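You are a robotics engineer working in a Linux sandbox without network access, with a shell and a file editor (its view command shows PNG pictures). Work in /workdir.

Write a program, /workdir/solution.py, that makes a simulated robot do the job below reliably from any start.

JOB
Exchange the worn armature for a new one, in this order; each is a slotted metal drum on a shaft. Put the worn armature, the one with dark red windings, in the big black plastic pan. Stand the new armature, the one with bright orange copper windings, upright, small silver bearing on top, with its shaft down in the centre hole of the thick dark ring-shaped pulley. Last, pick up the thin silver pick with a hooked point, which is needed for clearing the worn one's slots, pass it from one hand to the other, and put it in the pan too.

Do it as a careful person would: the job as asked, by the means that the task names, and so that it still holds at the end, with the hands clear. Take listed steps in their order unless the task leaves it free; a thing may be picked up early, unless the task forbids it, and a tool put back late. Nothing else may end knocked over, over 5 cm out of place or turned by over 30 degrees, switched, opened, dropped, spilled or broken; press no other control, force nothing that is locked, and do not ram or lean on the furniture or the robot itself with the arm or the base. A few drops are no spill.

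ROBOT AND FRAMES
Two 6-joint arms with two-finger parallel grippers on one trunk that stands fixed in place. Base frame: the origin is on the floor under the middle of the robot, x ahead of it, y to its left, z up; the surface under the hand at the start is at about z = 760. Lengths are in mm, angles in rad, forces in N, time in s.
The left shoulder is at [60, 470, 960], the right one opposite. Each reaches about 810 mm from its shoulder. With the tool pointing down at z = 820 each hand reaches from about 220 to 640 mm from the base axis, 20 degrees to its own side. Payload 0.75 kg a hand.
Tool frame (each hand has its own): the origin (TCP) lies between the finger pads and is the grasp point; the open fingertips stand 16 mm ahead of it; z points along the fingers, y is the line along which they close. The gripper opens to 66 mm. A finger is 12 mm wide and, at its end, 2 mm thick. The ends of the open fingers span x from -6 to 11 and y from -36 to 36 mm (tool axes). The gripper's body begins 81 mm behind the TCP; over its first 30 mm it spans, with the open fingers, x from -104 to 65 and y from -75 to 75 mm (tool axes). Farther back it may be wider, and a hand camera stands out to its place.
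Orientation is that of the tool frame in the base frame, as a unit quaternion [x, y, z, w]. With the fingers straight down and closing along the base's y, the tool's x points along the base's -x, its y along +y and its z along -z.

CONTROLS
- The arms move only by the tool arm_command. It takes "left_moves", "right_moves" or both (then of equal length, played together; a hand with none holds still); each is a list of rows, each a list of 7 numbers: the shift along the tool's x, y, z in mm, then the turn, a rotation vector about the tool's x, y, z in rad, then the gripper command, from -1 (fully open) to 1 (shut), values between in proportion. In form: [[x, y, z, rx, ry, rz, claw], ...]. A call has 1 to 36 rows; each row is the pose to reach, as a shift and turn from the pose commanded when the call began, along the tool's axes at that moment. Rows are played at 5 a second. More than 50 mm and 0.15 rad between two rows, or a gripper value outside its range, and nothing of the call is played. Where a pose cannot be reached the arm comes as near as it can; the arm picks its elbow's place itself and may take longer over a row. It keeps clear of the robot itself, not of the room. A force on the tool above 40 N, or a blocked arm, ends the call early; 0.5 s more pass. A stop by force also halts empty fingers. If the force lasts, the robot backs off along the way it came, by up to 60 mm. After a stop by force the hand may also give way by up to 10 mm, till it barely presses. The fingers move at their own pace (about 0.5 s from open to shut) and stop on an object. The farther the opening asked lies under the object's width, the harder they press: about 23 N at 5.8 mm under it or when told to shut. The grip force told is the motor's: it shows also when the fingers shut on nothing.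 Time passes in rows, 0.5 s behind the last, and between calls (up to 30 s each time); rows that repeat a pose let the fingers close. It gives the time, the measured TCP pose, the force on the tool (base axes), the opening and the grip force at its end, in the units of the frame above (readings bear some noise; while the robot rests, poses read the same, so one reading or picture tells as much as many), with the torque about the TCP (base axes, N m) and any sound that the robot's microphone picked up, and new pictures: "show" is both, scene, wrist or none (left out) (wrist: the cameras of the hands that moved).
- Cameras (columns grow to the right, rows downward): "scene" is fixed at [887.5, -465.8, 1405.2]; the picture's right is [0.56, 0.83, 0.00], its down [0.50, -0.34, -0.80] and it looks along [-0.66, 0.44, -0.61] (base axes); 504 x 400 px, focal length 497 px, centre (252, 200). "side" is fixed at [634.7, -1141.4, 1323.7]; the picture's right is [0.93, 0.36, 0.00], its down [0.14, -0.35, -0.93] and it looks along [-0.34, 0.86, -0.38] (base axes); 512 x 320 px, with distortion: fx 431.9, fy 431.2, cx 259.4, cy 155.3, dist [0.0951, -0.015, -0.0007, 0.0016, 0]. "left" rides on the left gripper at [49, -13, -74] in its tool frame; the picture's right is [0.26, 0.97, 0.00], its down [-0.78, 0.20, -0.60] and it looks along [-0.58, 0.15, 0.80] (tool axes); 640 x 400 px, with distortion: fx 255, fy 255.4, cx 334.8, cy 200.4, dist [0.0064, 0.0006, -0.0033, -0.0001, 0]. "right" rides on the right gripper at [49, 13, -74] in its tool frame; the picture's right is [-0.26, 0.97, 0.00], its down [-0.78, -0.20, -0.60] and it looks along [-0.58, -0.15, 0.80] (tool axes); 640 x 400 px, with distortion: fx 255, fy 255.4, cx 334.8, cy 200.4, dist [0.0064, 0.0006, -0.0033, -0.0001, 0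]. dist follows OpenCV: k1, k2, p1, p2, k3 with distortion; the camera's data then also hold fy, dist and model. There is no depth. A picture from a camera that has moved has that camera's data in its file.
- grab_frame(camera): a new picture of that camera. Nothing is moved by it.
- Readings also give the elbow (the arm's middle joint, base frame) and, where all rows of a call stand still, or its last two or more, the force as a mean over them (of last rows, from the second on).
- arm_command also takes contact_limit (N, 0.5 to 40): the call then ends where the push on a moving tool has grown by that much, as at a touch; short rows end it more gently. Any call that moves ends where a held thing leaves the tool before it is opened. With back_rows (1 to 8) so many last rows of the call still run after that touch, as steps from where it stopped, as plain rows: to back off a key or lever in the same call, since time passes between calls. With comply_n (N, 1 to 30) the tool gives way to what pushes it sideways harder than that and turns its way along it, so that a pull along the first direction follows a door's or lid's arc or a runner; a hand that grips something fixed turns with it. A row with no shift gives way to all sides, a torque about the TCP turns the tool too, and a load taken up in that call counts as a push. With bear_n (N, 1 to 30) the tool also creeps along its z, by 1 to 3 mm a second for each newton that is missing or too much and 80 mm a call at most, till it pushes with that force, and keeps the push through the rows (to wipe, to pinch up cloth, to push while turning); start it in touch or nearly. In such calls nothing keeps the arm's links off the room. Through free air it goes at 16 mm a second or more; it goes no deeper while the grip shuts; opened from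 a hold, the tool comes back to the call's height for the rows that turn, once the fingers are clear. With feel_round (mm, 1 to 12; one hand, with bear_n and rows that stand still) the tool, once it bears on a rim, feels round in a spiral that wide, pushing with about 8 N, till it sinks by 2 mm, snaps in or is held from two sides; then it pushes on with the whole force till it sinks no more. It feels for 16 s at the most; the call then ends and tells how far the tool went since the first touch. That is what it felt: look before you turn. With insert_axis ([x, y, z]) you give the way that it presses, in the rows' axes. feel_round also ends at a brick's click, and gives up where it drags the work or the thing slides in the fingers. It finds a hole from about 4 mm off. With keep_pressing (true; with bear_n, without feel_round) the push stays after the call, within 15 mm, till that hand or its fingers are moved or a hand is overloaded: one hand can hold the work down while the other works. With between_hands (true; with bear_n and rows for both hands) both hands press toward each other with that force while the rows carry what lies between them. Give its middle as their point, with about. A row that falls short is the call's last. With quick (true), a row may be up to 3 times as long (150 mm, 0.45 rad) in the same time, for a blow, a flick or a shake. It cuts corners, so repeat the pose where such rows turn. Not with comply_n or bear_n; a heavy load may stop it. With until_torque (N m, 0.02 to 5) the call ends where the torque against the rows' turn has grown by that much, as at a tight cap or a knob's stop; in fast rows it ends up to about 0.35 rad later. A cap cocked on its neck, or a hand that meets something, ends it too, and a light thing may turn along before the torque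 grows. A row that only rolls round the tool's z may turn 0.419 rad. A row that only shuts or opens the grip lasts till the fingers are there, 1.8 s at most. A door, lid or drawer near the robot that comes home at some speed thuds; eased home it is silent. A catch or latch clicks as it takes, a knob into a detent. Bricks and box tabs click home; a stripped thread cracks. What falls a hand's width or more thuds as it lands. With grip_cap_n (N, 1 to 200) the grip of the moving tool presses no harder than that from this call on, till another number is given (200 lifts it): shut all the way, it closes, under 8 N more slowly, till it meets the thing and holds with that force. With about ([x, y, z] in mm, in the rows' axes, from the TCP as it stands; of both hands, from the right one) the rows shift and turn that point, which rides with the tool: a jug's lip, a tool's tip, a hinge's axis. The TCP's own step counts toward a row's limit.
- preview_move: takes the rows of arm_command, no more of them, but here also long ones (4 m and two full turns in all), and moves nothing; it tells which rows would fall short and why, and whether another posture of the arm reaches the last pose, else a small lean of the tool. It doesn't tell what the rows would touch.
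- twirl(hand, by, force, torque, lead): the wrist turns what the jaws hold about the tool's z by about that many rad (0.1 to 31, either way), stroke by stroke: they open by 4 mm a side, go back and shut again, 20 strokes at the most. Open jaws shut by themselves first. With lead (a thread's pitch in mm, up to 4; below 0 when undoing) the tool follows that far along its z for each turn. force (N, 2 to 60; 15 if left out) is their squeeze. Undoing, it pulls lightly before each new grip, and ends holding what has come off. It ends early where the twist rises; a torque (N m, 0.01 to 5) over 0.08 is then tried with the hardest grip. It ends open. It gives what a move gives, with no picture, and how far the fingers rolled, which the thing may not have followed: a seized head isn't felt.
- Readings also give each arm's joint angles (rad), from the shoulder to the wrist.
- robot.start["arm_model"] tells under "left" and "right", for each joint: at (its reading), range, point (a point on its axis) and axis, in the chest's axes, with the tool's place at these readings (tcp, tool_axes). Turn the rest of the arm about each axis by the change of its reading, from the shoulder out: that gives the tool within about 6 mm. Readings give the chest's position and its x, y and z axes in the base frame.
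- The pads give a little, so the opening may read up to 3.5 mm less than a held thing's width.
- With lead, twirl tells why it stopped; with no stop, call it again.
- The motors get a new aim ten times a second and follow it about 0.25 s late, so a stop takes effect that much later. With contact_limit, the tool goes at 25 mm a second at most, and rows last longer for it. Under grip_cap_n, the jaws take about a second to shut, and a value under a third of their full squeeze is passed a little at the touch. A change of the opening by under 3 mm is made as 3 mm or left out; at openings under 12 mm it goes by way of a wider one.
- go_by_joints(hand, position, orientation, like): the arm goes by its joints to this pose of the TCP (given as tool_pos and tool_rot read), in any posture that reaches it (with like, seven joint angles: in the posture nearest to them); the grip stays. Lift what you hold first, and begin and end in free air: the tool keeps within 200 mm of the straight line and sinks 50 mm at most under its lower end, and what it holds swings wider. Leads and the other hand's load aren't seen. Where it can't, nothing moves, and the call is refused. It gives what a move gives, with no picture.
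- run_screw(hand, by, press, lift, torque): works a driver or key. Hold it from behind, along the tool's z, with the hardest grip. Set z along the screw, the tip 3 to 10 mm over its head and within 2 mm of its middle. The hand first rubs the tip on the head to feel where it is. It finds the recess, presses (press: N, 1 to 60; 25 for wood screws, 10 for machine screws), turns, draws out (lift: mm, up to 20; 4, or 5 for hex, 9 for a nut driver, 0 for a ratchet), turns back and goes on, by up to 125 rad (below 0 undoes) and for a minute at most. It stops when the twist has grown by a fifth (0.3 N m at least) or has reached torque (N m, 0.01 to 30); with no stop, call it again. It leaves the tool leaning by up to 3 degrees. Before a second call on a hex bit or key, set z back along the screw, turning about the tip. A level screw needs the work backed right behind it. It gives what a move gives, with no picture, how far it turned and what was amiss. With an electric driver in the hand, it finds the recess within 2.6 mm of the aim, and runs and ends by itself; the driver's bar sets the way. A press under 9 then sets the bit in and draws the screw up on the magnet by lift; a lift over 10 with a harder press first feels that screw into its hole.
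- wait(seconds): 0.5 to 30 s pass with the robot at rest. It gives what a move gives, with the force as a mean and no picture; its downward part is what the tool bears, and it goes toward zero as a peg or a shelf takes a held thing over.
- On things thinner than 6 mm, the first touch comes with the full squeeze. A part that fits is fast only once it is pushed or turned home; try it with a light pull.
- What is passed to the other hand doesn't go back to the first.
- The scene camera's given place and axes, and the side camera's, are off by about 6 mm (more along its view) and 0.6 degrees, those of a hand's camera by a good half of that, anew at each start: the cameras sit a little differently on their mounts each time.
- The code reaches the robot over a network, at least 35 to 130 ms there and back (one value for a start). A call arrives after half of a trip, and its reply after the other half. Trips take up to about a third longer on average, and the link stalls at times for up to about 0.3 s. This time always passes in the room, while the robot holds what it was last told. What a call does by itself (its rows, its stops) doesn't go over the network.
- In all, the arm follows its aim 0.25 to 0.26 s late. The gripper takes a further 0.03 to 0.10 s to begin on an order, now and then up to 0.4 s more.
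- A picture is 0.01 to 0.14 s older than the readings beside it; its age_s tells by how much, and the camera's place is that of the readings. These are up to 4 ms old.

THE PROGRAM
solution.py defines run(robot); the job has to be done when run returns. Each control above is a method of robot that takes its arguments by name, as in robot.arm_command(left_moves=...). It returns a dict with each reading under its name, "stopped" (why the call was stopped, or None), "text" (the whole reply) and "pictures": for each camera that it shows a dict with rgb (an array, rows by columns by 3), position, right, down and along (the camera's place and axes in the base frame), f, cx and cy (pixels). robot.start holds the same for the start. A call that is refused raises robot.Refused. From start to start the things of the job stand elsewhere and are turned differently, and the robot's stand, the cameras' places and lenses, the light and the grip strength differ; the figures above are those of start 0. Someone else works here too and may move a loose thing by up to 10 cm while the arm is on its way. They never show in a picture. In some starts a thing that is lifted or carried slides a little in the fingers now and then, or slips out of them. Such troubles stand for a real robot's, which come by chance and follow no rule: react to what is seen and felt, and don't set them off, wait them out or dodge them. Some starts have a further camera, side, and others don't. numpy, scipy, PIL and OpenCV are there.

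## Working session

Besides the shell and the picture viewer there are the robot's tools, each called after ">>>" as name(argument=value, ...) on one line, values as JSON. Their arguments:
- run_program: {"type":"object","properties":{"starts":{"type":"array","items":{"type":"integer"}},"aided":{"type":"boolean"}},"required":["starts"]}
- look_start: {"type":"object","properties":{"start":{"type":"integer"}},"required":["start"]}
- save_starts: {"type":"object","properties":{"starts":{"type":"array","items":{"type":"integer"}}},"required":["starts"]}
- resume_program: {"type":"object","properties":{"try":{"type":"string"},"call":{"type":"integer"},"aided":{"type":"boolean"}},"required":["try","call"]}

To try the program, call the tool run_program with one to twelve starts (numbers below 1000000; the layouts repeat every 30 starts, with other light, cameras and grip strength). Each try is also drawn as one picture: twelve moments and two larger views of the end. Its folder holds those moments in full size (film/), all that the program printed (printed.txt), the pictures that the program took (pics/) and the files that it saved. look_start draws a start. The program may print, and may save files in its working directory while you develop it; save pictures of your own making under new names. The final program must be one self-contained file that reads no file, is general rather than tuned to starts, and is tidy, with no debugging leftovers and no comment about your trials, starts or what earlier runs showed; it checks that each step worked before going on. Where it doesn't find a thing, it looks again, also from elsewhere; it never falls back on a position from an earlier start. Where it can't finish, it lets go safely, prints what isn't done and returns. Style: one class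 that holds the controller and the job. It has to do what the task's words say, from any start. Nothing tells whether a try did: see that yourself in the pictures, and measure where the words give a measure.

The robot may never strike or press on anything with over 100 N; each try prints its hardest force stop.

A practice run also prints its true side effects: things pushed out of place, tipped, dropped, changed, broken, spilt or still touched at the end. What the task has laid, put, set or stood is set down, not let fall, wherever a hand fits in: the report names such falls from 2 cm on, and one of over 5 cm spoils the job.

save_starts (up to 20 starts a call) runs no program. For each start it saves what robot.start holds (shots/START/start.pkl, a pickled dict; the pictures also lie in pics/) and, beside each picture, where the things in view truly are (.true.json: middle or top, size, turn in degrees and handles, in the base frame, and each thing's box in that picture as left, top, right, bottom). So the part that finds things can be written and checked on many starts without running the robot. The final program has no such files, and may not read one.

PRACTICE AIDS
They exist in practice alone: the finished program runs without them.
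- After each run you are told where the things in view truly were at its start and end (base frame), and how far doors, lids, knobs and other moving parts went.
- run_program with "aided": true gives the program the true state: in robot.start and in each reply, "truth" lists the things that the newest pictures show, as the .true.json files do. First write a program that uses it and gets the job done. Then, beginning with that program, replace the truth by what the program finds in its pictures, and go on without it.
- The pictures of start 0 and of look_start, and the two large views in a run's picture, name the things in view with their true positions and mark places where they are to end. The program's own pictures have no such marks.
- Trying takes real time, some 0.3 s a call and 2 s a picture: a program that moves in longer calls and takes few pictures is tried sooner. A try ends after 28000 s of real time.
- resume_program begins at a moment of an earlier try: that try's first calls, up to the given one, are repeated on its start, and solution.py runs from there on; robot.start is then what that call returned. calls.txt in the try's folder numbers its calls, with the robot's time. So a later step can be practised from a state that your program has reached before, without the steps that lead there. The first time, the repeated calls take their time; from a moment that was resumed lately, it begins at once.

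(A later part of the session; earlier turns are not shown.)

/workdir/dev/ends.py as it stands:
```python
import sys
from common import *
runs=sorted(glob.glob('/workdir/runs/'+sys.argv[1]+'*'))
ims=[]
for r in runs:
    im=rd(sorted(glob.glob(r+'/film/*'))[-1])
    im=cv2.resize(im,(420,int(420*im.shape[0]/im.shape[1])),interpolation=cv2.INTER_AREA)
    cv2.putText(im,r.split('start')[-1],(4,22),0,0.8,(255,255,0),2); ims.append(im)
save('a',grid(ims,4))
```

>>> run_program(starts=[522,523,524,525,526,527,528,529,530,531,532,533])

```text
start 522: the program ran to its end; ended at 228 s after 117 calls; force stops 0; side effects: none; picture: runs/053_start522/film.png
truly, at the start (base frame, mm): armature middle [451.0, -177.0, 815.0], turned -169.0 degrees; drain pan middle [424.0, -385.0, 789.0], turned 8.0 degrees; new armature middle [305.0, 43.0, 815.0], turned 122.0 degrees; pulley bore top [470.0, -50.0, 763.0], turned -90.0 degrees; hook pick middle [332.0, -90.0, 764.0], turned -147.0 degrees; new armature bearing middle [305.0, 43.0, 859.0], turned to -0.0 degrees (shut 0.0, open 360.0); armature bearing middle [451.0, -177.0, 859.0], turned to -0.0 degrees (shut 0.0, open 360.0); pulley middle [470.0, -50.0, 778.0], turned -90.0 degrees; pulley bearing middle [470.0, -50.0, 781.0], turned to -0.0 degrees (shut 0.0, open 360.0); compressor shaft middle [626.0, 104.0, 878.0], turned to -0.0 degrees (shut 0.0, open 360.0); socket wrench middle [584.0, 0.0, 768.0], turned 4.0 degrees; compressor middle [630.0, 111.0, 820.0], turned -90.0 degrees
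truly, at the end (base frame, mm): armature middle [394.0, -388.0, 801.0], turned -176.0 degrees; drain pan middle [428.0, -384.0, 789.0], turned 7.0 degrees; new armature middle [467.0, -46.0, 818.0], turned -178.0 degrees; hook pick middle [469.0, -367.0, 772.0], turned 90.0 degrees; armature bearing middle [368.0, -413.0, 827.0], turned to 0.0 degrees (shut 0.0, open 360.0); scorched slot wedge middle [396.0, -377.0, 836.0], turned -176.0 degrees; scorched slot wedge middle [413.0, -403.0, 829.0], turned -176.0 degrees; slot wedge middle [396.0, -363.0, 825.0], turned -176.0 degrees; slot wedge middle [387.0, -359.0, 820.0], turned -176.0 degrees; slot wedge middle [379.0, -359.0, 813.0], turned -176.0 degrees; screwdriver middle [720.0, -301.0, 778.0], turned 17.0 degrees
truly, parts that move: new armature bearing turns from 0 (shut) to 360 (open) degrees: -0 at the start, -0 to -0 on the way, -0 at the end; armature bearing turns from 0 (shut) to 360 (open) degrees: -0 at the start, -0 to -0 on the way, 0 at the end; pulley bearing turns from 0 (shut) to 360 (open) degrees: -0 at the start, -0 to -0 on the way, -0 at the end; compressor shaft turns from 0 (shut) to 360 (open) degrees: -0 at the start, -0 to -0 on the way, -0 at the end; long nose pliers handle turns from 0 (shut) to 32 (open) degrees: 0 at the start, 0 to 0 on the way, 0 at the end; puller tip slides from -50 (shut) to 20 (open) mm: -0 at the start, -0 to -0 on the way, -0 at the end
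Done.

start 523: the program ran to its end; ended at 223 s after 124 calls; force stops 0; side effects: none; picture: runs/053_start523/film.png
truly, at the start (base frame, mm): armature middle [487.0, -147.0, 815.0], turned 0.0 degrees; drain pan middle [335.0, -202.0, 789.0], turned 90.0 degrees; new armature middle [402.0, 180.0, 815.0], turned 28.0 degrees; pulley bore top [470.0, 50.0, 763.0], turned -90.0 degrees; hook pick middle [341.0, -29.0, 764.0], turned -56.0 degrees; new armature bearing middle [402.0, 180.0, 859.0], turned to 0.0 degrees (shut 0.0, open 360.0); pulley middle [470.0, 50.0, 778.0], turned -90.0 degrees; pulley bearing middle [470.0, 50.0, 781.0], turned to -0.0 degrees (shut 0.0, open 360.0); armature bearing middle [487.0, -147.0, 859.0], turned to -0.0 degrees (shut 0.0, open 360.0); scorched slot wedge middle [454.0, -137.0, 829.0], turned 0.0 degrees; scorched slot wedge middle [459.0, -168.0, 829.0], turned 0.0 degrees; slot wedge middle [459.0, -127.0, 814.0], turned 0.0 degrees; compressor shaft middle [626.0, 204.0, 878.0], turned to -0.0 degrees (shut 0.0, open 360.0); socket wrench middle [584.0, 100.0, 768.0], turned 4.0 degrees; compressor middle [630.0, 211.0, 820.0], turned -90.0 degrees; cold chisel middle [679.0, 133.0, 770.0], turned 1.0 degrees
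truly, at the end (base frame, mm): armature middle [332.0, -182.0, 801.0], turned 1.0 degrees; drain pan middle [335.0, -202.0, 789.0], turned 90.0 degrees; new armature middle [470.0, 50.0, 818.0], turned 36.0 degrees; pulley bore top [470.0, 50.0, 763.0], turned -90.0 degrees; hook pick middle [331.0, -257.0, 768.0], turned 16.0 degrees; slot wedge middle [336.0, -206.0, 825.0], turned 1.0 degrees; slot wedge middle [326.0, -203.0, 827.0], turned 1.0 degrees; slot wedge middle [345.0, -207.0, 820.0], turned 1.0 degrees; scorched slot wedge middle [323.0, -187.0, 836.0], turned 1.0 degrees; armature bearing middle [350.0, -151.0, 827.0], turned to -0.0 degrees (shut 0.0, open 360.0); compressor middle [630.0, 211.0, 820.0], turned -90.0 degrees; new armature bearing middle [470.0, 50.0, 862.0], turned to 0.0 degrees (shut 0.0, open 360.0)
truly, parts that move: new armature bearing turns from 0 (shut) to 360 (open) degrees: 0 at the start, 0 to 0 on the way, 0 at the end; pulley bearing turns from 0 (shut) to 360 (open) degrees: -0 at the start, -0 to -0 on the way, -0 at the end; armature bearing turns from 0 (shut) to 360 (open) degrees: -0 at the start, -0 to -0 on the way, -0 at the end; compressor shaft turns from 0 (shut) to 360 (open) degrees: -0 at the start, -0 to -0 on the way, -0 at the end; long nose pliers handle turns from 0 (shut) to 32 (open) degrees: 0 at the start, 0 to 0 on the way, 0 at the end; puller tip slides from -50 (shut) to 20 (open) mm: -0 at the start, -0 to -0 on the way, -0 at the end
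Done.

start 524: the program ran to its end; ended at 227 s after 125 calls; force stops 0; side effects: none; picture: runs/053_start524/film.png
truly, at the start (base frame, mm): armature middle [320.0, -9.0, 815.0], turned 175.0 degrees; drain pan middle [340.0, -237.0, 789.0], turned -100.0 degrees; new armature middle [317.0, 284.0, 815.0], turned 37.0 degrees; pulley bore top [420.0, 100.0, 763.0], turned -90.0 degrees; hook pick middle [253.0, 73.0, 764.0], turned -85.0 degrees; armature bearing middle [320.0, -9.0, 859.0], turned to -0.0 degrees (shut 0.0, open 360.0); scorched slot wedge middle [352.0, -22.0, 829.0], turned 175.0 degrees; new armature bearing middle [317.0, 284.0, 859.0], turned to 0.0 degrees (shut 0.0, open 360.0); slot wedge middle [307.0, -41.0, 814.0], turned 175.0 degrees; slot wedge middle [298.0, -35.0, 814.0], turned 175.0 degrees; scorched slot wedge middle [349.0, 9.0, 829.0], turned 175.0 degrees; compressor shaft middle [576.0, 254.0, 878.0], turned to -0.0 degrees (shut 0.0, open 360.0); pulley middle [420.0, 100.0, 778.0], turned -90.0 degrees; pulley bearing middle [420.0, 100.0, 781.0], turned to -0.0 degrees (shut 0.0, open 360.0); compressor middle [580.0, 261.0, 820.0], turned -90.0 degrees; socket wrench middle [534.0, 150.0, 768.0], turned 4.0 degrees
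truly, at the end (base frame, mm): armature middle [336.0, -217.0, 801.0], turned 159.0 degrees; drain pan middle [340.0, -237.0, 789.0], turned -100.0 degrees; new armature middle [417.0, 103.0, 818.0], turned 27.0 degrees; pulley bore top [420.0, 100.0, 763.0], turned -90.0 degrees; hook pick middle [322.0, -290.0, 768.0], turned 0.0 degrees; slot wedge middle [334.0, -239.0, 827.0], turned 159.0 degrees; slot wedge middle [344.0, -242.0, 823.0], turned 159.0 degrees; slot wedge middle [325.0, -235.0, 828.0], turned 159.0 degrees; slot wedge middle [316.0, -228.0, 827.0], turned 159.0 degrees; scorched slot wedge middle [371.0, -225.0, 810.0], turned 159.0 degrees; armature bearing middle [355.0, -186.0, 828.0], turned to 0.0 degrees (shut 0.0, open 360.0); scorched slot wedge middle [369.0, -204.0, 787.0], turned 159.0 degrees; compressor shaft middle [576.0, 254.0, 878.0], turned to -0.0 degrees (shut 0.0, open 360.0); compressor middle [580.0, 261.0, 820.0], turned -90.0 degrees; new armature bearing middle [417.0, 103.0, 862.0], turned to -0.0 degrees (shut 0.0, open 360.0); pulley middle [420.0, 100.0, 778.0], turned -90.0 degrees
truly, parts that move: armature bearing turns from 0 (shut) to 360 (open) degrees: -0 at the start, -0 to -0 on the way, 0 at the end; new armature bearing turns from 0 (shut) to 360 (open) degrees: 0 at the start, 0 to 0 on the way, -0 at the end; compressor shaft turns from 0 (shut) to 360 (open) degrees: -0 at the start, -0 to -0 on the way, -0 at the end; pulley bearing turns from 0 (shut) to 360 (open) degrees: -0 at the start, -0 to -0 on the way, -0 at the end; long nose pliers handle turns from 0 (shut) to 32 (open) degrees: 0 at the start, 0 to 0 on the way, 0 at the end
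Done.

start 525: the program ran to its end; ended at 216 s after 120 calls; force stops 0; side effects: none; picture: runs/053_start525/film.png
truly, at the start (base frame, mm): armature middle [346.0, -116.0, 815.0], turned -27.0 degrees; drain pan middle [322.0, -325.0, 789.0], turned 46.0 degrees; new armature middle [390.0, 263.0, 815.0], turned 169.0 degrees; pulley bore top [420.0, 0.0, 763.0], turned -90.0 degrees; hook pick middle [273.0, 85.0, 764.0], turned -80.0 degrees; new armature bearing middle [390.0, 263.0, 859.0], turned to -0.0 degrees (shut 0.0, open 360.0); armature bearing middle [346.0, -116.0, 859.0], turned to -0.0 degrees (shut 0.0, open 360.0); scorched slot wedge middle [322.0, -92.0, 829.0], turned -27.0 degrees; slot wedge middle [330.0, -85.0, 814.0], turned -27.0 degrees; slot wedge middle [340.0, -82.0, 814.0], turned -27.0 degrees; slot wedge middle [351.0, -82.0, 814.0], turned -27.0 degrees; slot wedge middle [362.0, -85.0, 814.0], turned -27.0 degrees; pulley middle [420.0, 0.0, 778.0], turned -90.0 degrees; compressor shaft middle [576.0, 154.0, 878.0], turned to -0.0 degrees (shut 0.0, open 360.0); pulley bearing middle [420.0, 0.0, 781.0], turned to -0.0 degrees (shut 0.0, open 360.0); socket wrench middle [534.0, 50.0, 768.0], turned 4.0 degrees
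truly, at the end (base frame, mm): armature middle [335.0, -315.0, 801.0], turned -8.0 degrees; drain pan middle [322.0, -326.0, 789.0], turned 46.0 degrees; new armature middle [422.0, -3.0, 818.0], turned 120.0 degrees; hook pick middle [276.0, -371.0, 768.0], turned -46.0 degrees; slot wedge middle [335.0, -337.0, 828.0], turned -8.0 degrees; slot wedge middle [325.0, -334.0, 828.0], turned -8.0 degrees; slot wedge middle [346.0, -337.0, 825.0], turned -8.0 degrees; slot wedge middle [315.0, -330.0, 825.0], turned -8.0 degrees; scorched slot wedge middle [310.0, -313.0, 829.0], turned -8.0 degrees; armature bearing middle [343.0, -280.0, 827.0], turned to -0.0 degrees (shut 0.0, open 360.0); scorched slot wedge middle [305.0, -293.0, 805.0], turned -8.0 degrees; compressor shaft middle [576.0, 154.0, 878.0], turned to -0.0 degrees (shut 0.0, open 360.0); screwdriver middle [670.0, -251.0, 778.0], turned 17.0 degrees; compressor middle [580.0, 161.0, 820.0], turned -90.0 degrees
truly, parts that move: new armature bearing turns from 0 (shut) to 360 (open) degrees: -0 at the start, -0 to -0 on the way, -0 at the end; armature bearing turns from 0 (shut) to 360 (open) degrees: -0 at the start, -0 to -0 on the way, -0 at the end; compressor shaft turns from 0 (shut) to 360 (open) degrees: -0 at the start, -0 to -0 on the way, -0 at the end; pulley bearing turns from 0 (shut) to 360 (open) degrees: -0 at the start, -0 to -0 on the way, -0 at the end; long nose pliers handle turns from 0 (shut) to 32 (open) degrees: 0 at the start, 0 to 0 on the way, 0 at the end
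Done.

start 526: the program ran to its end; ended at 219 s after 122 calls; force stops 0; side effects: none; picture: runs/053_start526/film.png
truly, at the start (base frame, mm): armature middle [473.0, -97.0, 815.0], turned -83.0 degrees; drain pan middle [414.0, -271.0, 789.0], turned 1.0 degrees; new armature middle [408.0, 276.0, 815.0], turned -86.0 degrees; pulley bore top [470.0, 50.0, 763.0], turned -90.0 degrees; hook pick middle [388.0, 37.0, 764.0], turned -100.0 degrees; new armature bearing middle [408.0, 276.0, 859.0], turned to -0.0 degrees (shut 0.0, open 360.0); armature bearing middle [473.0, -97.0, 859.0], turned to -0.0 degrees (shut 0.0, open 360.0); scorched slot wedge middle [450.0, -72.0, 829.0], turned -83.0 degrees; slot wedge middle [443.0, -80.0, 814.0], turned -83.0 degrees; slot wedge middle [459.0, -66.0, 814.0], turned -83.0 degrees; scorched slot wedge middle [480.0, -63.0, 829.0], turned -83.0 degrees; slot wedge middle [469.0, -63.0, 814.0], turned -83.0 degrees; pulley middle [470.0, 50.0, 778.0], turned -90.0 degrees; pulley bearing middle [470.0, 50.0, 781.0], turned to -0.0 degrees (shut 0.0, open 360.0); compressor shaft middle [626.0, 204.0, 878.0], turned to -0.0 degrees (shut 0.0, open 360.0); socket wrench middle [584.0, 100.0, 768.0], turned 4.0 degrees
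truly, at the end (base frame, mm): armature middle [439.0, -277.0, 801.0], turned -84.0 degrees; drain pan middle [415.0, -271.0, 789.0], turned 1.0 degrees; new armature middle [470.0, 49.0, 818.0], turned -72.0 degrees; pulley bore top [470.0, 50.0, 763.0], turned -90.0 degrees; hook pick middle [354.0, -270.0, 768.0], turned 90.0 degrees; slot wedge middle [415.0, -261.0, 820.0], turned -84.0 degrees; slot wedge middle [418.0, -253.0, 813.0], turned -84.0 degrees; armature bearing middle [472.0, -263.0, 827.0], turned to -8.4 degrees (shut 0.0, open 360.0); scorched slot wedge middle [433.0, -242.0, 813.0], turned -84.0 degrees; slot wedge middle [428.0, -245.0, 796.0], turned -84.0 degrees; scorched slot wedge middle [453.0, -244.0, 790.0], turned -84.0 degrees; compressor shaft middle [626.0, 204.0, 878.0], turned to -0.0 degrees (shut 0.0, open 360.0)
truly, parts that move: new armature bearing turns from 0 (shut) to 360 (open) degrees: -0 at the start, -0 to -0 on the way, -0 at the end; armature bearing turns from 0 (shut) to 360 (open) degrees: -0 at the start, -8.4 to -0 on the way, -8.4 at the end; pulley bearing turns from 0 (shut) to 360 (open) degrees: -0 at the start, -0 to -0 on the way, 0 at the end; compressor shaft turns from 0 (shut) to 360 (open) degrees: -0 at the start, -0 to -0 on the way, -0 at the end; puller tip slides from -50 (shut) to 20 (open) mm: -0 at the start, -0 to -0 on the way, -0 at the end; long nose pliers handle turns from 0 (shut) to 32 (open) degrees: 0 at the start, 0 to 0 on the way, 0 at the end
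Done.

start 527: the program ran to its end; ended at 217 s after 120 calls; force stops 0; side effects: none; picture: runs/053_start527/film.png
truly, at the start (base frame, mm): armature middle [423.0, -33.0, 815.0], turned -174.0 degrees; drain pan middle [360.0, -277.0, 789.0], turned 143.0 degrees; new armature middle [271.0, 190.0, 815.0], turned -12.0 degrees; pulley bore top [420.0, 100.0, 763.0], turned -90.0 degrees; hook pick middle [317.0, 5.0, 764.0], turned -62.0 degrees; new armature bearing middle [271.0, 190.0, 859.0], turned to -0.0 degrees (shut 0.0, open 360.0); pulley middle [420.0, 100.0, 778.0], turned -90.0 degrees; pulley bearing middle [420.0, 100.0, 781.0], turned to -0.0 degrees (shut 0.0, open 360.0); compressor shaft middle [576.0, 254.0, 878.0], turned to -0.0 degrees (shut 0.0, open 360.0); armature bearing middle [423.0, -33.0, 859.0], turned to -0.0 degrees (shut 0.0, open 360.0); slot wedge middle [419.0, 1.0, 814.0], turned -174.0 degrees; slot wedge middle [409.0, -2.0, 814.0], turned -174.0 degrees; scorched slot wedge middle [448.0, -10.0, 829.0], turned -174.0 degrees; slot wedge middle [400.0, -8.0, 814.0], turned -174.0 degrees; slot wedge middle [393.0, -16.0, 814.0], turned -174.0 degrees; socket wrench middle [534.0, 150.0, 768.0], turned 4.0 degrees
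truly, at the end (base frame, mm): armature middle [384.0, -286.0, 801.0], turned 113.0 degrees; drain pan middle [360.0, -277.0, 789.0], turned 143.0 degrees; new armature middle [418.0, 102.0, 818.0], turned -2.0 degrees; pulley bore top [420.0, 100.0, 763.0], turned -90.0 degrees; hook pick middle [312.0, -242.0, 768.0], turned 45.0 degrees; slot wedge middle [371.0, -312.0, 820.0], turned 113.0 degrees; slot wedge middle [367.0, -304.0, 825.0], turned 113.0 degrees; slot wedge middle [364.0, -294.0, 828.0], turned 113.0 degrees; slot wedge middle [363.0, -283.0, 828.0], turned 113.0 degrees; scorched slot wedge middle [402.0, -319.0, 805.0], turned 113.0 degrees; armature bearing middle [420.0, -283.0, 827.0], turned to -0.0 degrees (shut 0.0, open 360.0); scorched slot wedge middle [415.0, -299.0, 784.0], turned 113.0 degrees; slot wedge middle [383.0, -252.0, 796.0], turned 113.0 degrees; compressor shaft middle [576.0, 254.0, 878.0], turned to -0.0 degrees (shut 0.0, open 360.0); compressor middle [580.0, 261.0, 820.0], turned -90.0 degrees; new armature bearing middle [418.0, 102.0, 862.0], turned to 0.8 degrees (shut 0.0, open 360.0)
truly, parts that move: new armature bearing turns from 0 (shut) to 360 (open) degrees: -0 at the start, -0 to 0.8 on the way, 0.8 at the end; pulley bearing turns from 0 (shut) to 360 (open) degrees: -0 at the start, -0 to -0 on the way, -0 at the end; compressor shaft turns from 0 (shut) to 360 (open) degrees: -0 at the start, -0 to -0 on the way, -0 at the end; armature bearing turns from 0 (shut) to 360 (open) degrees: -0 at the start, -0 to -0 on the way, -0 at the end; long nose pliers handle turns from 0 (shut) to 32 (open) degrees: 0 at the start, 0 to 0 on the way, 0 at the end
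Done.

start 528: the program ran to its end; ended at 223 s after 118 calls; force stops 0; side effects: none; picture: runs/053_start528/film.png
truly, at the start (base frame, mm): armature middle [355.0, -118.0, 815.0], turned -46.0 degrees; drain pan middle [351.0, -369.0, 789.0], turned -59.0 degrees; new armature middle [344.0, 191.0, 815.0], turned -70.0 degrees; pulley bore top [420.0, 0.0, 763.0], turned -90.0 degrees; hook pick middle [302.0, 59.0, 764.0], turned 134.0 degrees; armature bearing middle [355.0, -118.0, 859.0], turned to -0.0 degrees (shut 0.0, open 360.0); scorched slot wedge middle [321.0, -112.0, 829.0], turned -46.0 degrees; new armature bearing middle [344.0, 191.0, 859.0], turned to -0.0 degrees (shut 0.0, open 360.0); scorched slot wedge middle [340.0, -87.0, 829.0], turned -46.0 degrees; slot wedge middle [331.0, -93.0, 814.0], turned -46.0 degrees; pulley middle [420.0, 0.0, 778.0], turned -90.0 degrees; pulley bearing middle [420.0, 0.0, 781.0], turned to -0.0 degrees (shut 0.0, open 360.0); compressor shaft middle [576.0, 154.0, 878.0], turned to -0.0 degrees (shut 0.0, open 360.0); socket wrench middle [534.0, 50.0, 768.0], turned 4.0 degrees; compressor middle [580.0, 161.0, 820.0], turned -90.0 degrees; extension bar middle [614.0, -106.0, 770.0], turned -164.0 degrees
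truly, at the end (base frame, mm): armature middle [339.0, -353.0, 801.0], turned -7.0 degrees; drain pan middle [354.0, -371.0, 789.0], turned -59.0 degrees; new armature middle [419.0, 1.0, 818.0], turned -50.0 degrees; hook pick middle [384.0, -414.0, 771.0], turned -151.0 degrees; slot wedge middle [332.0, -374.0, 828.0], turned -7.0 degrees; slot wedge middle [343.0, -375.0, 828.0], turned -7.0 degrees; slot wedge middle [322.0, -372.0, 825.0], turned -7.0 degrees; slot wedge middle [314.0, -368.0, 820.0], turned -7.0 degrees; scorched slot wedge middle [308.0, -351.0, 822.0], turned -7.0 degrees; armature bearing middle [340.0, -318.0, 827.0], turned to 0.0 degrees (shut 0.0, open 360.0); scorched slot wedge middle [309.0, -332.0, 797.0], turned -7.0 degrees; compressor shaft middle [576.0, 154.0, 878.0], turned to -0.0 degrees (shut 0.0, open 360.0); screwdriver middle [670.0, -251.0, 778.0], turned 17.0 degrees; compressor middle [580.0, 161.0, 820.0], turned -90.0 degrees
truly, parts that move: armature bearing turns from 0 (shut) to 360 (open) degrees: -0 at the start, -0 to -0 on the way, 0 at the end; new armature bearing turns from 0 (shut) to 360 (open) degrees: -0 at the start, -0 to -0 on the way, 0 at the end; pulley bearing turns from 0 (shut) to 360 (open) degrees: -0 at the start, -0 to -0 on the way, -0 at the end; compressor shaft turns from 0 (shut) to 360 (open) degrees: -0 at the start, -0 to -0 on the way, -0 at the end; long nose pliers handle turns from 0 (shut) to 32 (open) degrees: 0 at the start, 0 to 0 on the way, 0 at the end
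Done.

start 529: the program ran to its end; ended at 243 s after 136 calls; force stops 0; side effects: none; picture: runs/053_start529/film.png
truly, at the start (base frame, mm): armature middle [399.0, -72.0, 815.0], turned 4.0 degrees; drain pan middle [395.0, -332.0, 789.0], turned 2.0 degrees; new armature middle [393.0, 308.0, 815.0], turned -45.0 degrees; pulley bore top [470.0, 50.0, 763.0], turned -90.0 degrees; hook pick middle [321.0, -38.0, 764.0], turned -72.0 degrees; armature bearing middle [399.0, -72.0, 859.0], turned to -0.0 degrees (shut 0.0, open 360.0); scorched slot wedge middle [366.0, -64.0, 829.0], turned 4.0 degrees; scorched slot wedge middle [372.0, -94.0, 829.0], turned 4.0 degrees; new armature bearing middle [393.0, 308.0, 859.0], turned to 0.0 degrees (shut 0.0, open 360.0); pulley middle [470.0, 50.0, 778.0], turned -90.0 degrees; pulley bearing middle [470.0, 50.0, 781.0], turned to -0.0 degrees (shut 0.0, open 360.0); compressor shaft middle [626.0, 204.0, 878.0], turned to -0.0 degrees (shut 0.0, open 360.0); socket wrench middle [584.0, 100.0, 768.0], turned 4.0 degrees
truly, at the end (base frame, mm): armature middle [418.0, -332.0, 801.0], turned -35.0 degrees; drain pan middle [397.0, -331.0, 789.0], turned 2.0 degrees; new armature middle [470.0, 51.0, 818.0], turned -94.0 degrees; hook pick middle [335.0, -331.0, 768.0], turned 91.0 degrees; scorched slot wedge middle [405.0, -301.0, 818.0], turned -35.0 degrees; armature bearing middle [449.0, -314.0, 828.0], turned to 0.0 degrees (shut 0.0, open 360.0); compressor shaft middle [626.0, 204.0, 878.0], turned to -0.0 degrees (shut 0.0, open 360.0); compressor middle [630.0, 211.0, 820.0], turned -90.0 degrees
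truly, parts that move: armature bearing turns from 0 (shut) to 360 (open) degrees: -0 at the start, -0 to -0 on the way, 0 at the end; new armature bearing turns from 0 (shut) to 360 (open) degrees: 0 at the start, 0 to 0 on the way, 0 at the end; pulley bearing turns from 0 (shut) to 360 (open) degrees: -0 at the start, -0 to -0 on the way, -0 at the end; compressor shaft turns from 0 (shut) to 360 (open) degrees: -0 at the start, -0 to -0 on the way, -0 at the end; long nose pliers handle turns from 0 (shut) to 32 (open) degrees: 0 at the start, 0 to 0 on the way, 0 at the end
Done.

start 530: the program ran to its end; ended at 227 s after 122 calls; force stops 0; side effects: none; picture: runs/053_start530/film.png
truly, at the start (base frame, mm): armature middle [437.0, -227.0, 815.0], turned -2.0 degrees; drain pan middle [342.0, -442.0, 789.0], turned 111.0 degrees; new armature middle [415.0, 152.0, 815.0], turned -37.0 degrees; pulley bore top [420.0, -100.0, 763.0], turned -90.0 degrees; hook pick middle [262.0, -28.0, 764.0], turned 162.0 degrees; new armature bearing middle [415.0, 152.0, 859.0], turned to -0.0 degrees (shut 0.0, open 360.0); compressor shaft middle [576.0, 54.0, 878.0], turned to -0.0 degrees (shut 0.0, open 360.0); pulley middle [420.0, -100.0, 778.0], turned -90.0 degrees; pulley bearing middle [420.0, -100.0, 781.0], turned to -0.0 degrees (shut 0.0, open 360.0); armature bearing middle [437.0, -227.0, 859.0], turned to -0.0 degrees (shut 0.0, open 360.0); compressor middle [580.0, 61.0, 820.0], turned -90.0 degrees; socket wrench middle [534.0, -50.0, 768.0], turned 4.0 degrees; slot wedge middle [427.0, -194.0, 814.0], turned -2.0 degrees; slot wedge middle [418.0, -199.0, 814.0], turned -2.0 degrees; slot wedge middle [438.0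, -193.0, 814.0], turned -2.0 degrees; scorched slot wedge middle [404.0, -215.0, 829.0], turned -2.0 degrees
truly, at the end (base frame, mm): armature middle [330.0, -425.0, 801.0], turned 34.0 degrees; drain pan middle [343.0, -446.0, 789.0], turned 112.0 degrees; new armature middle [420.0, -96.0, 818.0], turned -121.0 degrees; pulley bore top [420.0, -100.0, 763.0], turned -90.0 degrees; hook pick middle [364.0, -503.0, 772.0], turned -164.0 degrees; scorched slot wedge middle [333.0, -436.0, 836.0], turned 34.0 degrees; scorched slot wedge middle [306.0, -422.0, 829.0], turned 34.0 degrees; slot wedge middle [320.0, -444.0, 828.0], turned 34.0 degrees; slot wedge middle [310.0, -440.0, 825.0], turned 34.0 degrees; armature bearing middle [340.0, -391.0, 827.0], turned to -0.0 degrees (shut 0.0, open 360.0); new armature bearing middle [420.0, -96.0, 862.0], turned to -0.1 degrees (shut 0.0, open 360.0); screwdriver middle [670.0, -351.0, 778.0], turned 17.0 degrees; pulley middle [420.0, -100.0, 778.0], turned -90.0 degrees; pulley bearing middle [420.0, -100.0, 781.0], turned to 0.0 degrees (shut 0.0, open 360.0); long nose pliers handle middle [682.0, -378.0, 770.0], turned to 0.0 degrees (shut 0.0, open 32.0); extension bar middle [614.0, -206.0, 770.0], turned -164.0 degrees
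truly, parts that move: new armature bearing turns from 0 (shut) to 360 (open) degrees: -0 at the start, -0.1 to -0 on the way, -0.1 at the end; compressor shaft turns from 0 (shut) to 360 (open) degrees: -0 at the start, -0 to -0 on the way, -0 at the end; pulley bearing turns from 0 (shut) to 360 (open) degrees: -0 at the start, -0 to -0 on the way, 0 at the end; armature bearing turns from 0 (shut) to 360 (open) degrees: -0 at the start, -0 to -0 on the way, -0 at the end; long nose pliers handle turns from 0 (shut) to 32 (open) degrees: 0 at the start, 0 to 0 on the way, 0 at the end; puller tip slides from -50 (shut) to 20 (open) mm: -0 at the start, -0 to -0 on the way, -0 at the end
Done.

start 531: the program ran to its end; ended at 238 s after 123 calls; force stops 0; side effects: none; picture: runs/053_start531/film.png
truly, at the start (base frame, mm): armature middle [481.0, -170.0, 815.0], turned -82.0 degrees; drain pan middle [380.0, -351.0, 789.0], turned -16.0 degrees; new armature middle [373.0, 116.0, 815.0], turned 61.0 degrees; pulley bore top [470.0, -50.0, 763.0], turned -90.0 degrees; hook pick middle [315.0, -105.0, 764.0], turned -77.0 degrees; new armature bearing middle [373.0, 116.0, 859.0], turned to -0.0 degrees (shut 0.0, open 360.0); scorched slot wedge middle [457.0, -145.0, 829.0], turned -82.0 degrees; pulley middle [470.0, -50.0, 778.0], turned -90.0 degrees; pulley bearing middle [470.0, -50.0, 781.0], turned to -0.0 degrees (shut 0.0, open 360.0); armature bearing middle [481.0, -170.0, 859.0], turned to -0.0 degrees (shut 0.0, open 360.0); scorched slot wedge middle [487.0, -136.0, 829.0], turned -82.0 degrees; compressor shaft middle [626.0, 104.0, 878.0], turned to -0.0 degrees (shut 0.0, open 360.0); socket wrench middle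 [584.0, 0.0, 768.0], turned 4.0 degrees; compressor middle [630.0, 111.0, 820.0], turned -90.0 degrees
truly, at the end (base frame, mm): armature middle [411.0, -363.0, 801.0], turned -97.0 degrees; drain pan middle [385.0, -350.0, 789.0], turned -16.0 degrees; new armature middle [471.0, -49.0, 818.0], turned 85.0 degrees; pulley bore top [470.0, -50.0, 763.0], turned -90.0 degrees; hook pick middle [328.0, -342.0, 772.0], turned -89.0 degrees; slot wedge middle [395.0, -382.0, 825.0], turned -97.0 degrees; slot wedge middle [389.0, -351.0, 825.0], turned -97.0 degrees; slot wedge middle [391.0, -341.0, 820.0], turned -97.0 degrees; slot wedge middle [395.0, -334.0, 813.0], turned -97.0 degrees; armature bearing middle [446.0, -357.0, 827.0], turned to -0.9 degrees (shut 0.0, open 360.0); scorched slot wedge middle [413.0, -328.0, 813.0], turned -97.0 degrees; slot wedge middle [407.0, -329.0, 796.0], turned -97.0 degrees; scorched slot wedge middle [432.0, -334.0, 790.0], turned -97.0 degrees
truly, parts that move: new armature bearing turns from 0 (shut) to 360 (open) degrees: -0 at the start, -0 to -0 on the way, -0 at the end; pulley bearing turns from 0 (shut) to 360 (open) degrees: -0 at the start, -0 to -0 on the way, -0 at the end; armature bearing turns from 0 (shut) to 360 (open) degrees: -0 at the start, -0.9 to -0 on the way, -0.9 at the end; compressor shaft turns from 0 (shut) to 360 (open) degrees: -0 at the start, -0 to -0 on the way, -0 at the end; long nose pliers handle turns from 0 (shut) to 32 (open) degrees: 0 at the start, 0 to 0 on the way, 0 at the end
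Done.

start 532: the program ran to its end; ended at 230 s after 124 calls; force stops 0; side effects: none; picture: runs/053_start532/film.png
truly, at the start (base frame, mm): armature middle [423.0, -95.0, 815.0], turned -83.0 degrees; drain pan middle [433.0, -303.0, 789.0], turned -66.0 degrees; new armature middle [348.0, 270.0, 815.0], turned -144.0 degrees; pulley bore top [470.0, 50.0, 763.0], turned -90.0 degrees; hook pick middle [367.0, 39.0, 764.0], turned -73.0 degrees; new armature bearing middle [348.0, 270.0, 859.0], turned to 0.0 degrees (shut 0.0, open 360.0); scorched slot wedge middle [399.0, -70.0, 829.0], turned -83.0 degrees; armature bearing middle [423.0, -95.0, 859.0], turned to -0.0 degrees (shut 0.0, open 360.0); pulley middle [470.0, 50.0, 778.0], turned -90.0 degrees; slot wedge middle [408.0, -64.0, 814.0], turned -83.0 degrees; pulley bearing middle [470.0, 50.0, 781.0], turned to -0.0 degrees (shut 0.0, open 360.0); slot wedge middle [418.0, -61.0, 814.0], turned -83.0 degrees; slot wedge middle [393.0, -79.0, 814.0], turned -83.0 degrees; compressor shaft middle [626.0, 204.0, 878.0], turned to -0.0 degrees (shut 0.0, open 360.0); socket wrench middle [584.0, 100.0, 768.0], turned 4.0 degrees; compressor middle [630.0, 211.0, 820.0], turned -90.0 degrees
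truly, at the end (base frame, mm): armature middle [414.0, -285.0, 801.0], turned -42.0 degrees; drain pan middle [434.0, -303.0, 789.0], turned -66.0 degrees; new armature middle [471.0, 51.0, 818.0], turned 177.0 degrees; hook pick middle [465.0, -332.0, 768.0], turned -87.0 degrees; slot wedge middle [397.0, -301.0, 826.0], turned -42.0 degrees; slot wedge middle [388.0, -295.0, 822.0], turned -42.0 degrees; scorched slot wedge middle [384.0, -264.0, 809.0], turned -42.0 degrees; armature bearing middle [424.0, -251.0, 828.0], turned to -0.0 degrees (shut 0.0, open 360.0); slot wedge middle [391.0, -266.0, 784.0], turned -42.0 degrees; scorched slot wedge middle [403.0, -252.0, 787.0], turned -42.0 degrees; compressor shaft middle [626.0, 204.0, 878.0], turned to -0.0 degrees (shut 0.0, open 360.0); compressor middle [630.0, 211.0, 820.0], turned -90.0 degrees; new armature bearing middle [471.0, 51.0, 862.0], turned to -0.0 degrees (shut 0.0, open 360.0)
truly, parts that move: new armature bearing turns from 0 (shut) to 360 (open) degrees: 0 at the start, 0 to 0 on the way, -0 at the end; armature bearing turns from 0 (shut) to 360 (open) degrees: -0 at the start, -0 to -0 on the way, -0 at the end; pulley bearing turns from 0 (shut) to 360 (open) degrees: -0 at the start, -0 to -0 on the way, 0 at the end; compressor shaft turns from 0 (shut) to 360 (open) degrees: -0 at the start, -0 to -0 on the way, -0 at the end; long nose pliers handle turns from 0 (shut) to 32 (open) degrees: 0 at the start, 0 to 0 on the way, 0 at the end; puller tip slides from -50 (shut) to 20 (open) mm: -0 at the start, -0 to -0 on the way, -0 at the end
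Done.

start 533: the program ran to its end; ended at 233 s after 125 calls; force stops 0; side effects: none; picture: runs/053_start533/film.png
truly, at the start (base frame, mm): armature middle [483.0, -107.0, 815.0], turned -8.0 degrees; drain pan middle [445.0, -319.0, 789.0], turned -74.0 degrees; new armature middle [359.0, 193.0, 815.0], turned -82.0 degrees; pulley bore top [470.0, 50.0, 763.0], turned -90.0 degrees; hook pick middle [295.0, -71.0, 764.0], turned -101.0 degrees; new armature bearing middle [359.0, 193.0, 859.0], turned to 0.0 degrees (shut 0.0, open 360.0); pulley middle [470.0, 50.0, 778.0], turned -90.0 degrees; pulley bearing middle [470.0, 50.0, 781.0], turned to -0.0 degrees (shut 0.0, open 360.0); armature bearing middle [483.0, -107.0, 859.0], turned to -0.0 degrees (shut 0.0, open 360.0); compressor shaft middle [626.0, 204.0, 878.0], turned to -0.0 degrees (shut 0.0, open 360.0); socket wrench middle [584.0, 100.0, 768.0], turned 4.0 degrees; compressor middle [630.0, 211.0, 820.0], turned -90.0 degrees; cold chisel middle [679.0, 133.0, 770.0], turned 1.0 degrees; extension bar middle [664.0, -56.0, 770.0], turned -164.0 degrees
truly, at the end (base frame, mm): armature middle [430.0, -292.0, 801.0], turned 11.0 degrees; drain pan middle [446.0, -319.0, 789.0], turned -74.0 degrees; new armature middle [469.0, 52.0, 818.0], turned -114.0 degrees; hook pick middle [458.0, -359.0, 772.0], turned -180.0 degrees; scorched slot wedge middle [397.0, -280.0, 814.0], turned 11.0 degrees; slot wedge middle [397.0, -286.0, 796.0], turned 11.0 degrees; slot wedge middle [401.0, -280.0, 788.0], turned 11.0 degrees; armature bearing middle [434.0, -256.0, 827.0], turned to 0.0 degrees (shut 0.0, open 360.0); compressor shaft middle [626.0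, 204.0, 878.0], turned to -0.0 degrees (shut 0.0, open 360.0); compressor middle [630.0, 211.0, 820.0], turned -90.0 degrees; new armature bearing middle [469.0, 52.0, 862.0], turned to -0.0 degrees (shut 0.0, open 360.0)
truly, parts that move: new armature bearing turns from 0 (shut) to 360 (open) degrees: 0 at the start, 0 to 0 on the way, -0 at the end; pulley bearing turns from 0 (shut) to 360 (open) degrees: -0 at the start, -0 to -0 on the way, -0 at the end; armature bearing turns from 0 (shut) to 360 (open) degrees: -0 at the start, -0 to -0 on the way, 0 at the end; compressor shaft turns from 0 (shut) to 360 (open) degrees: -0 at the start, -0 to -0 on the way, -0 at the end; long nose pliers handle turns from 0 (shut) to 32 (open) degrees: 0 at the start, 0 to 0 on the way, 0 at the end; puller tip slides from -50 (shut) to 20 (open) mm: -0 at the start, -0 to -0 on the way, -0 at the end
Done.
```

```bash
cd /workdir/dev && python ends.py 053
```

```text
(no output)
```

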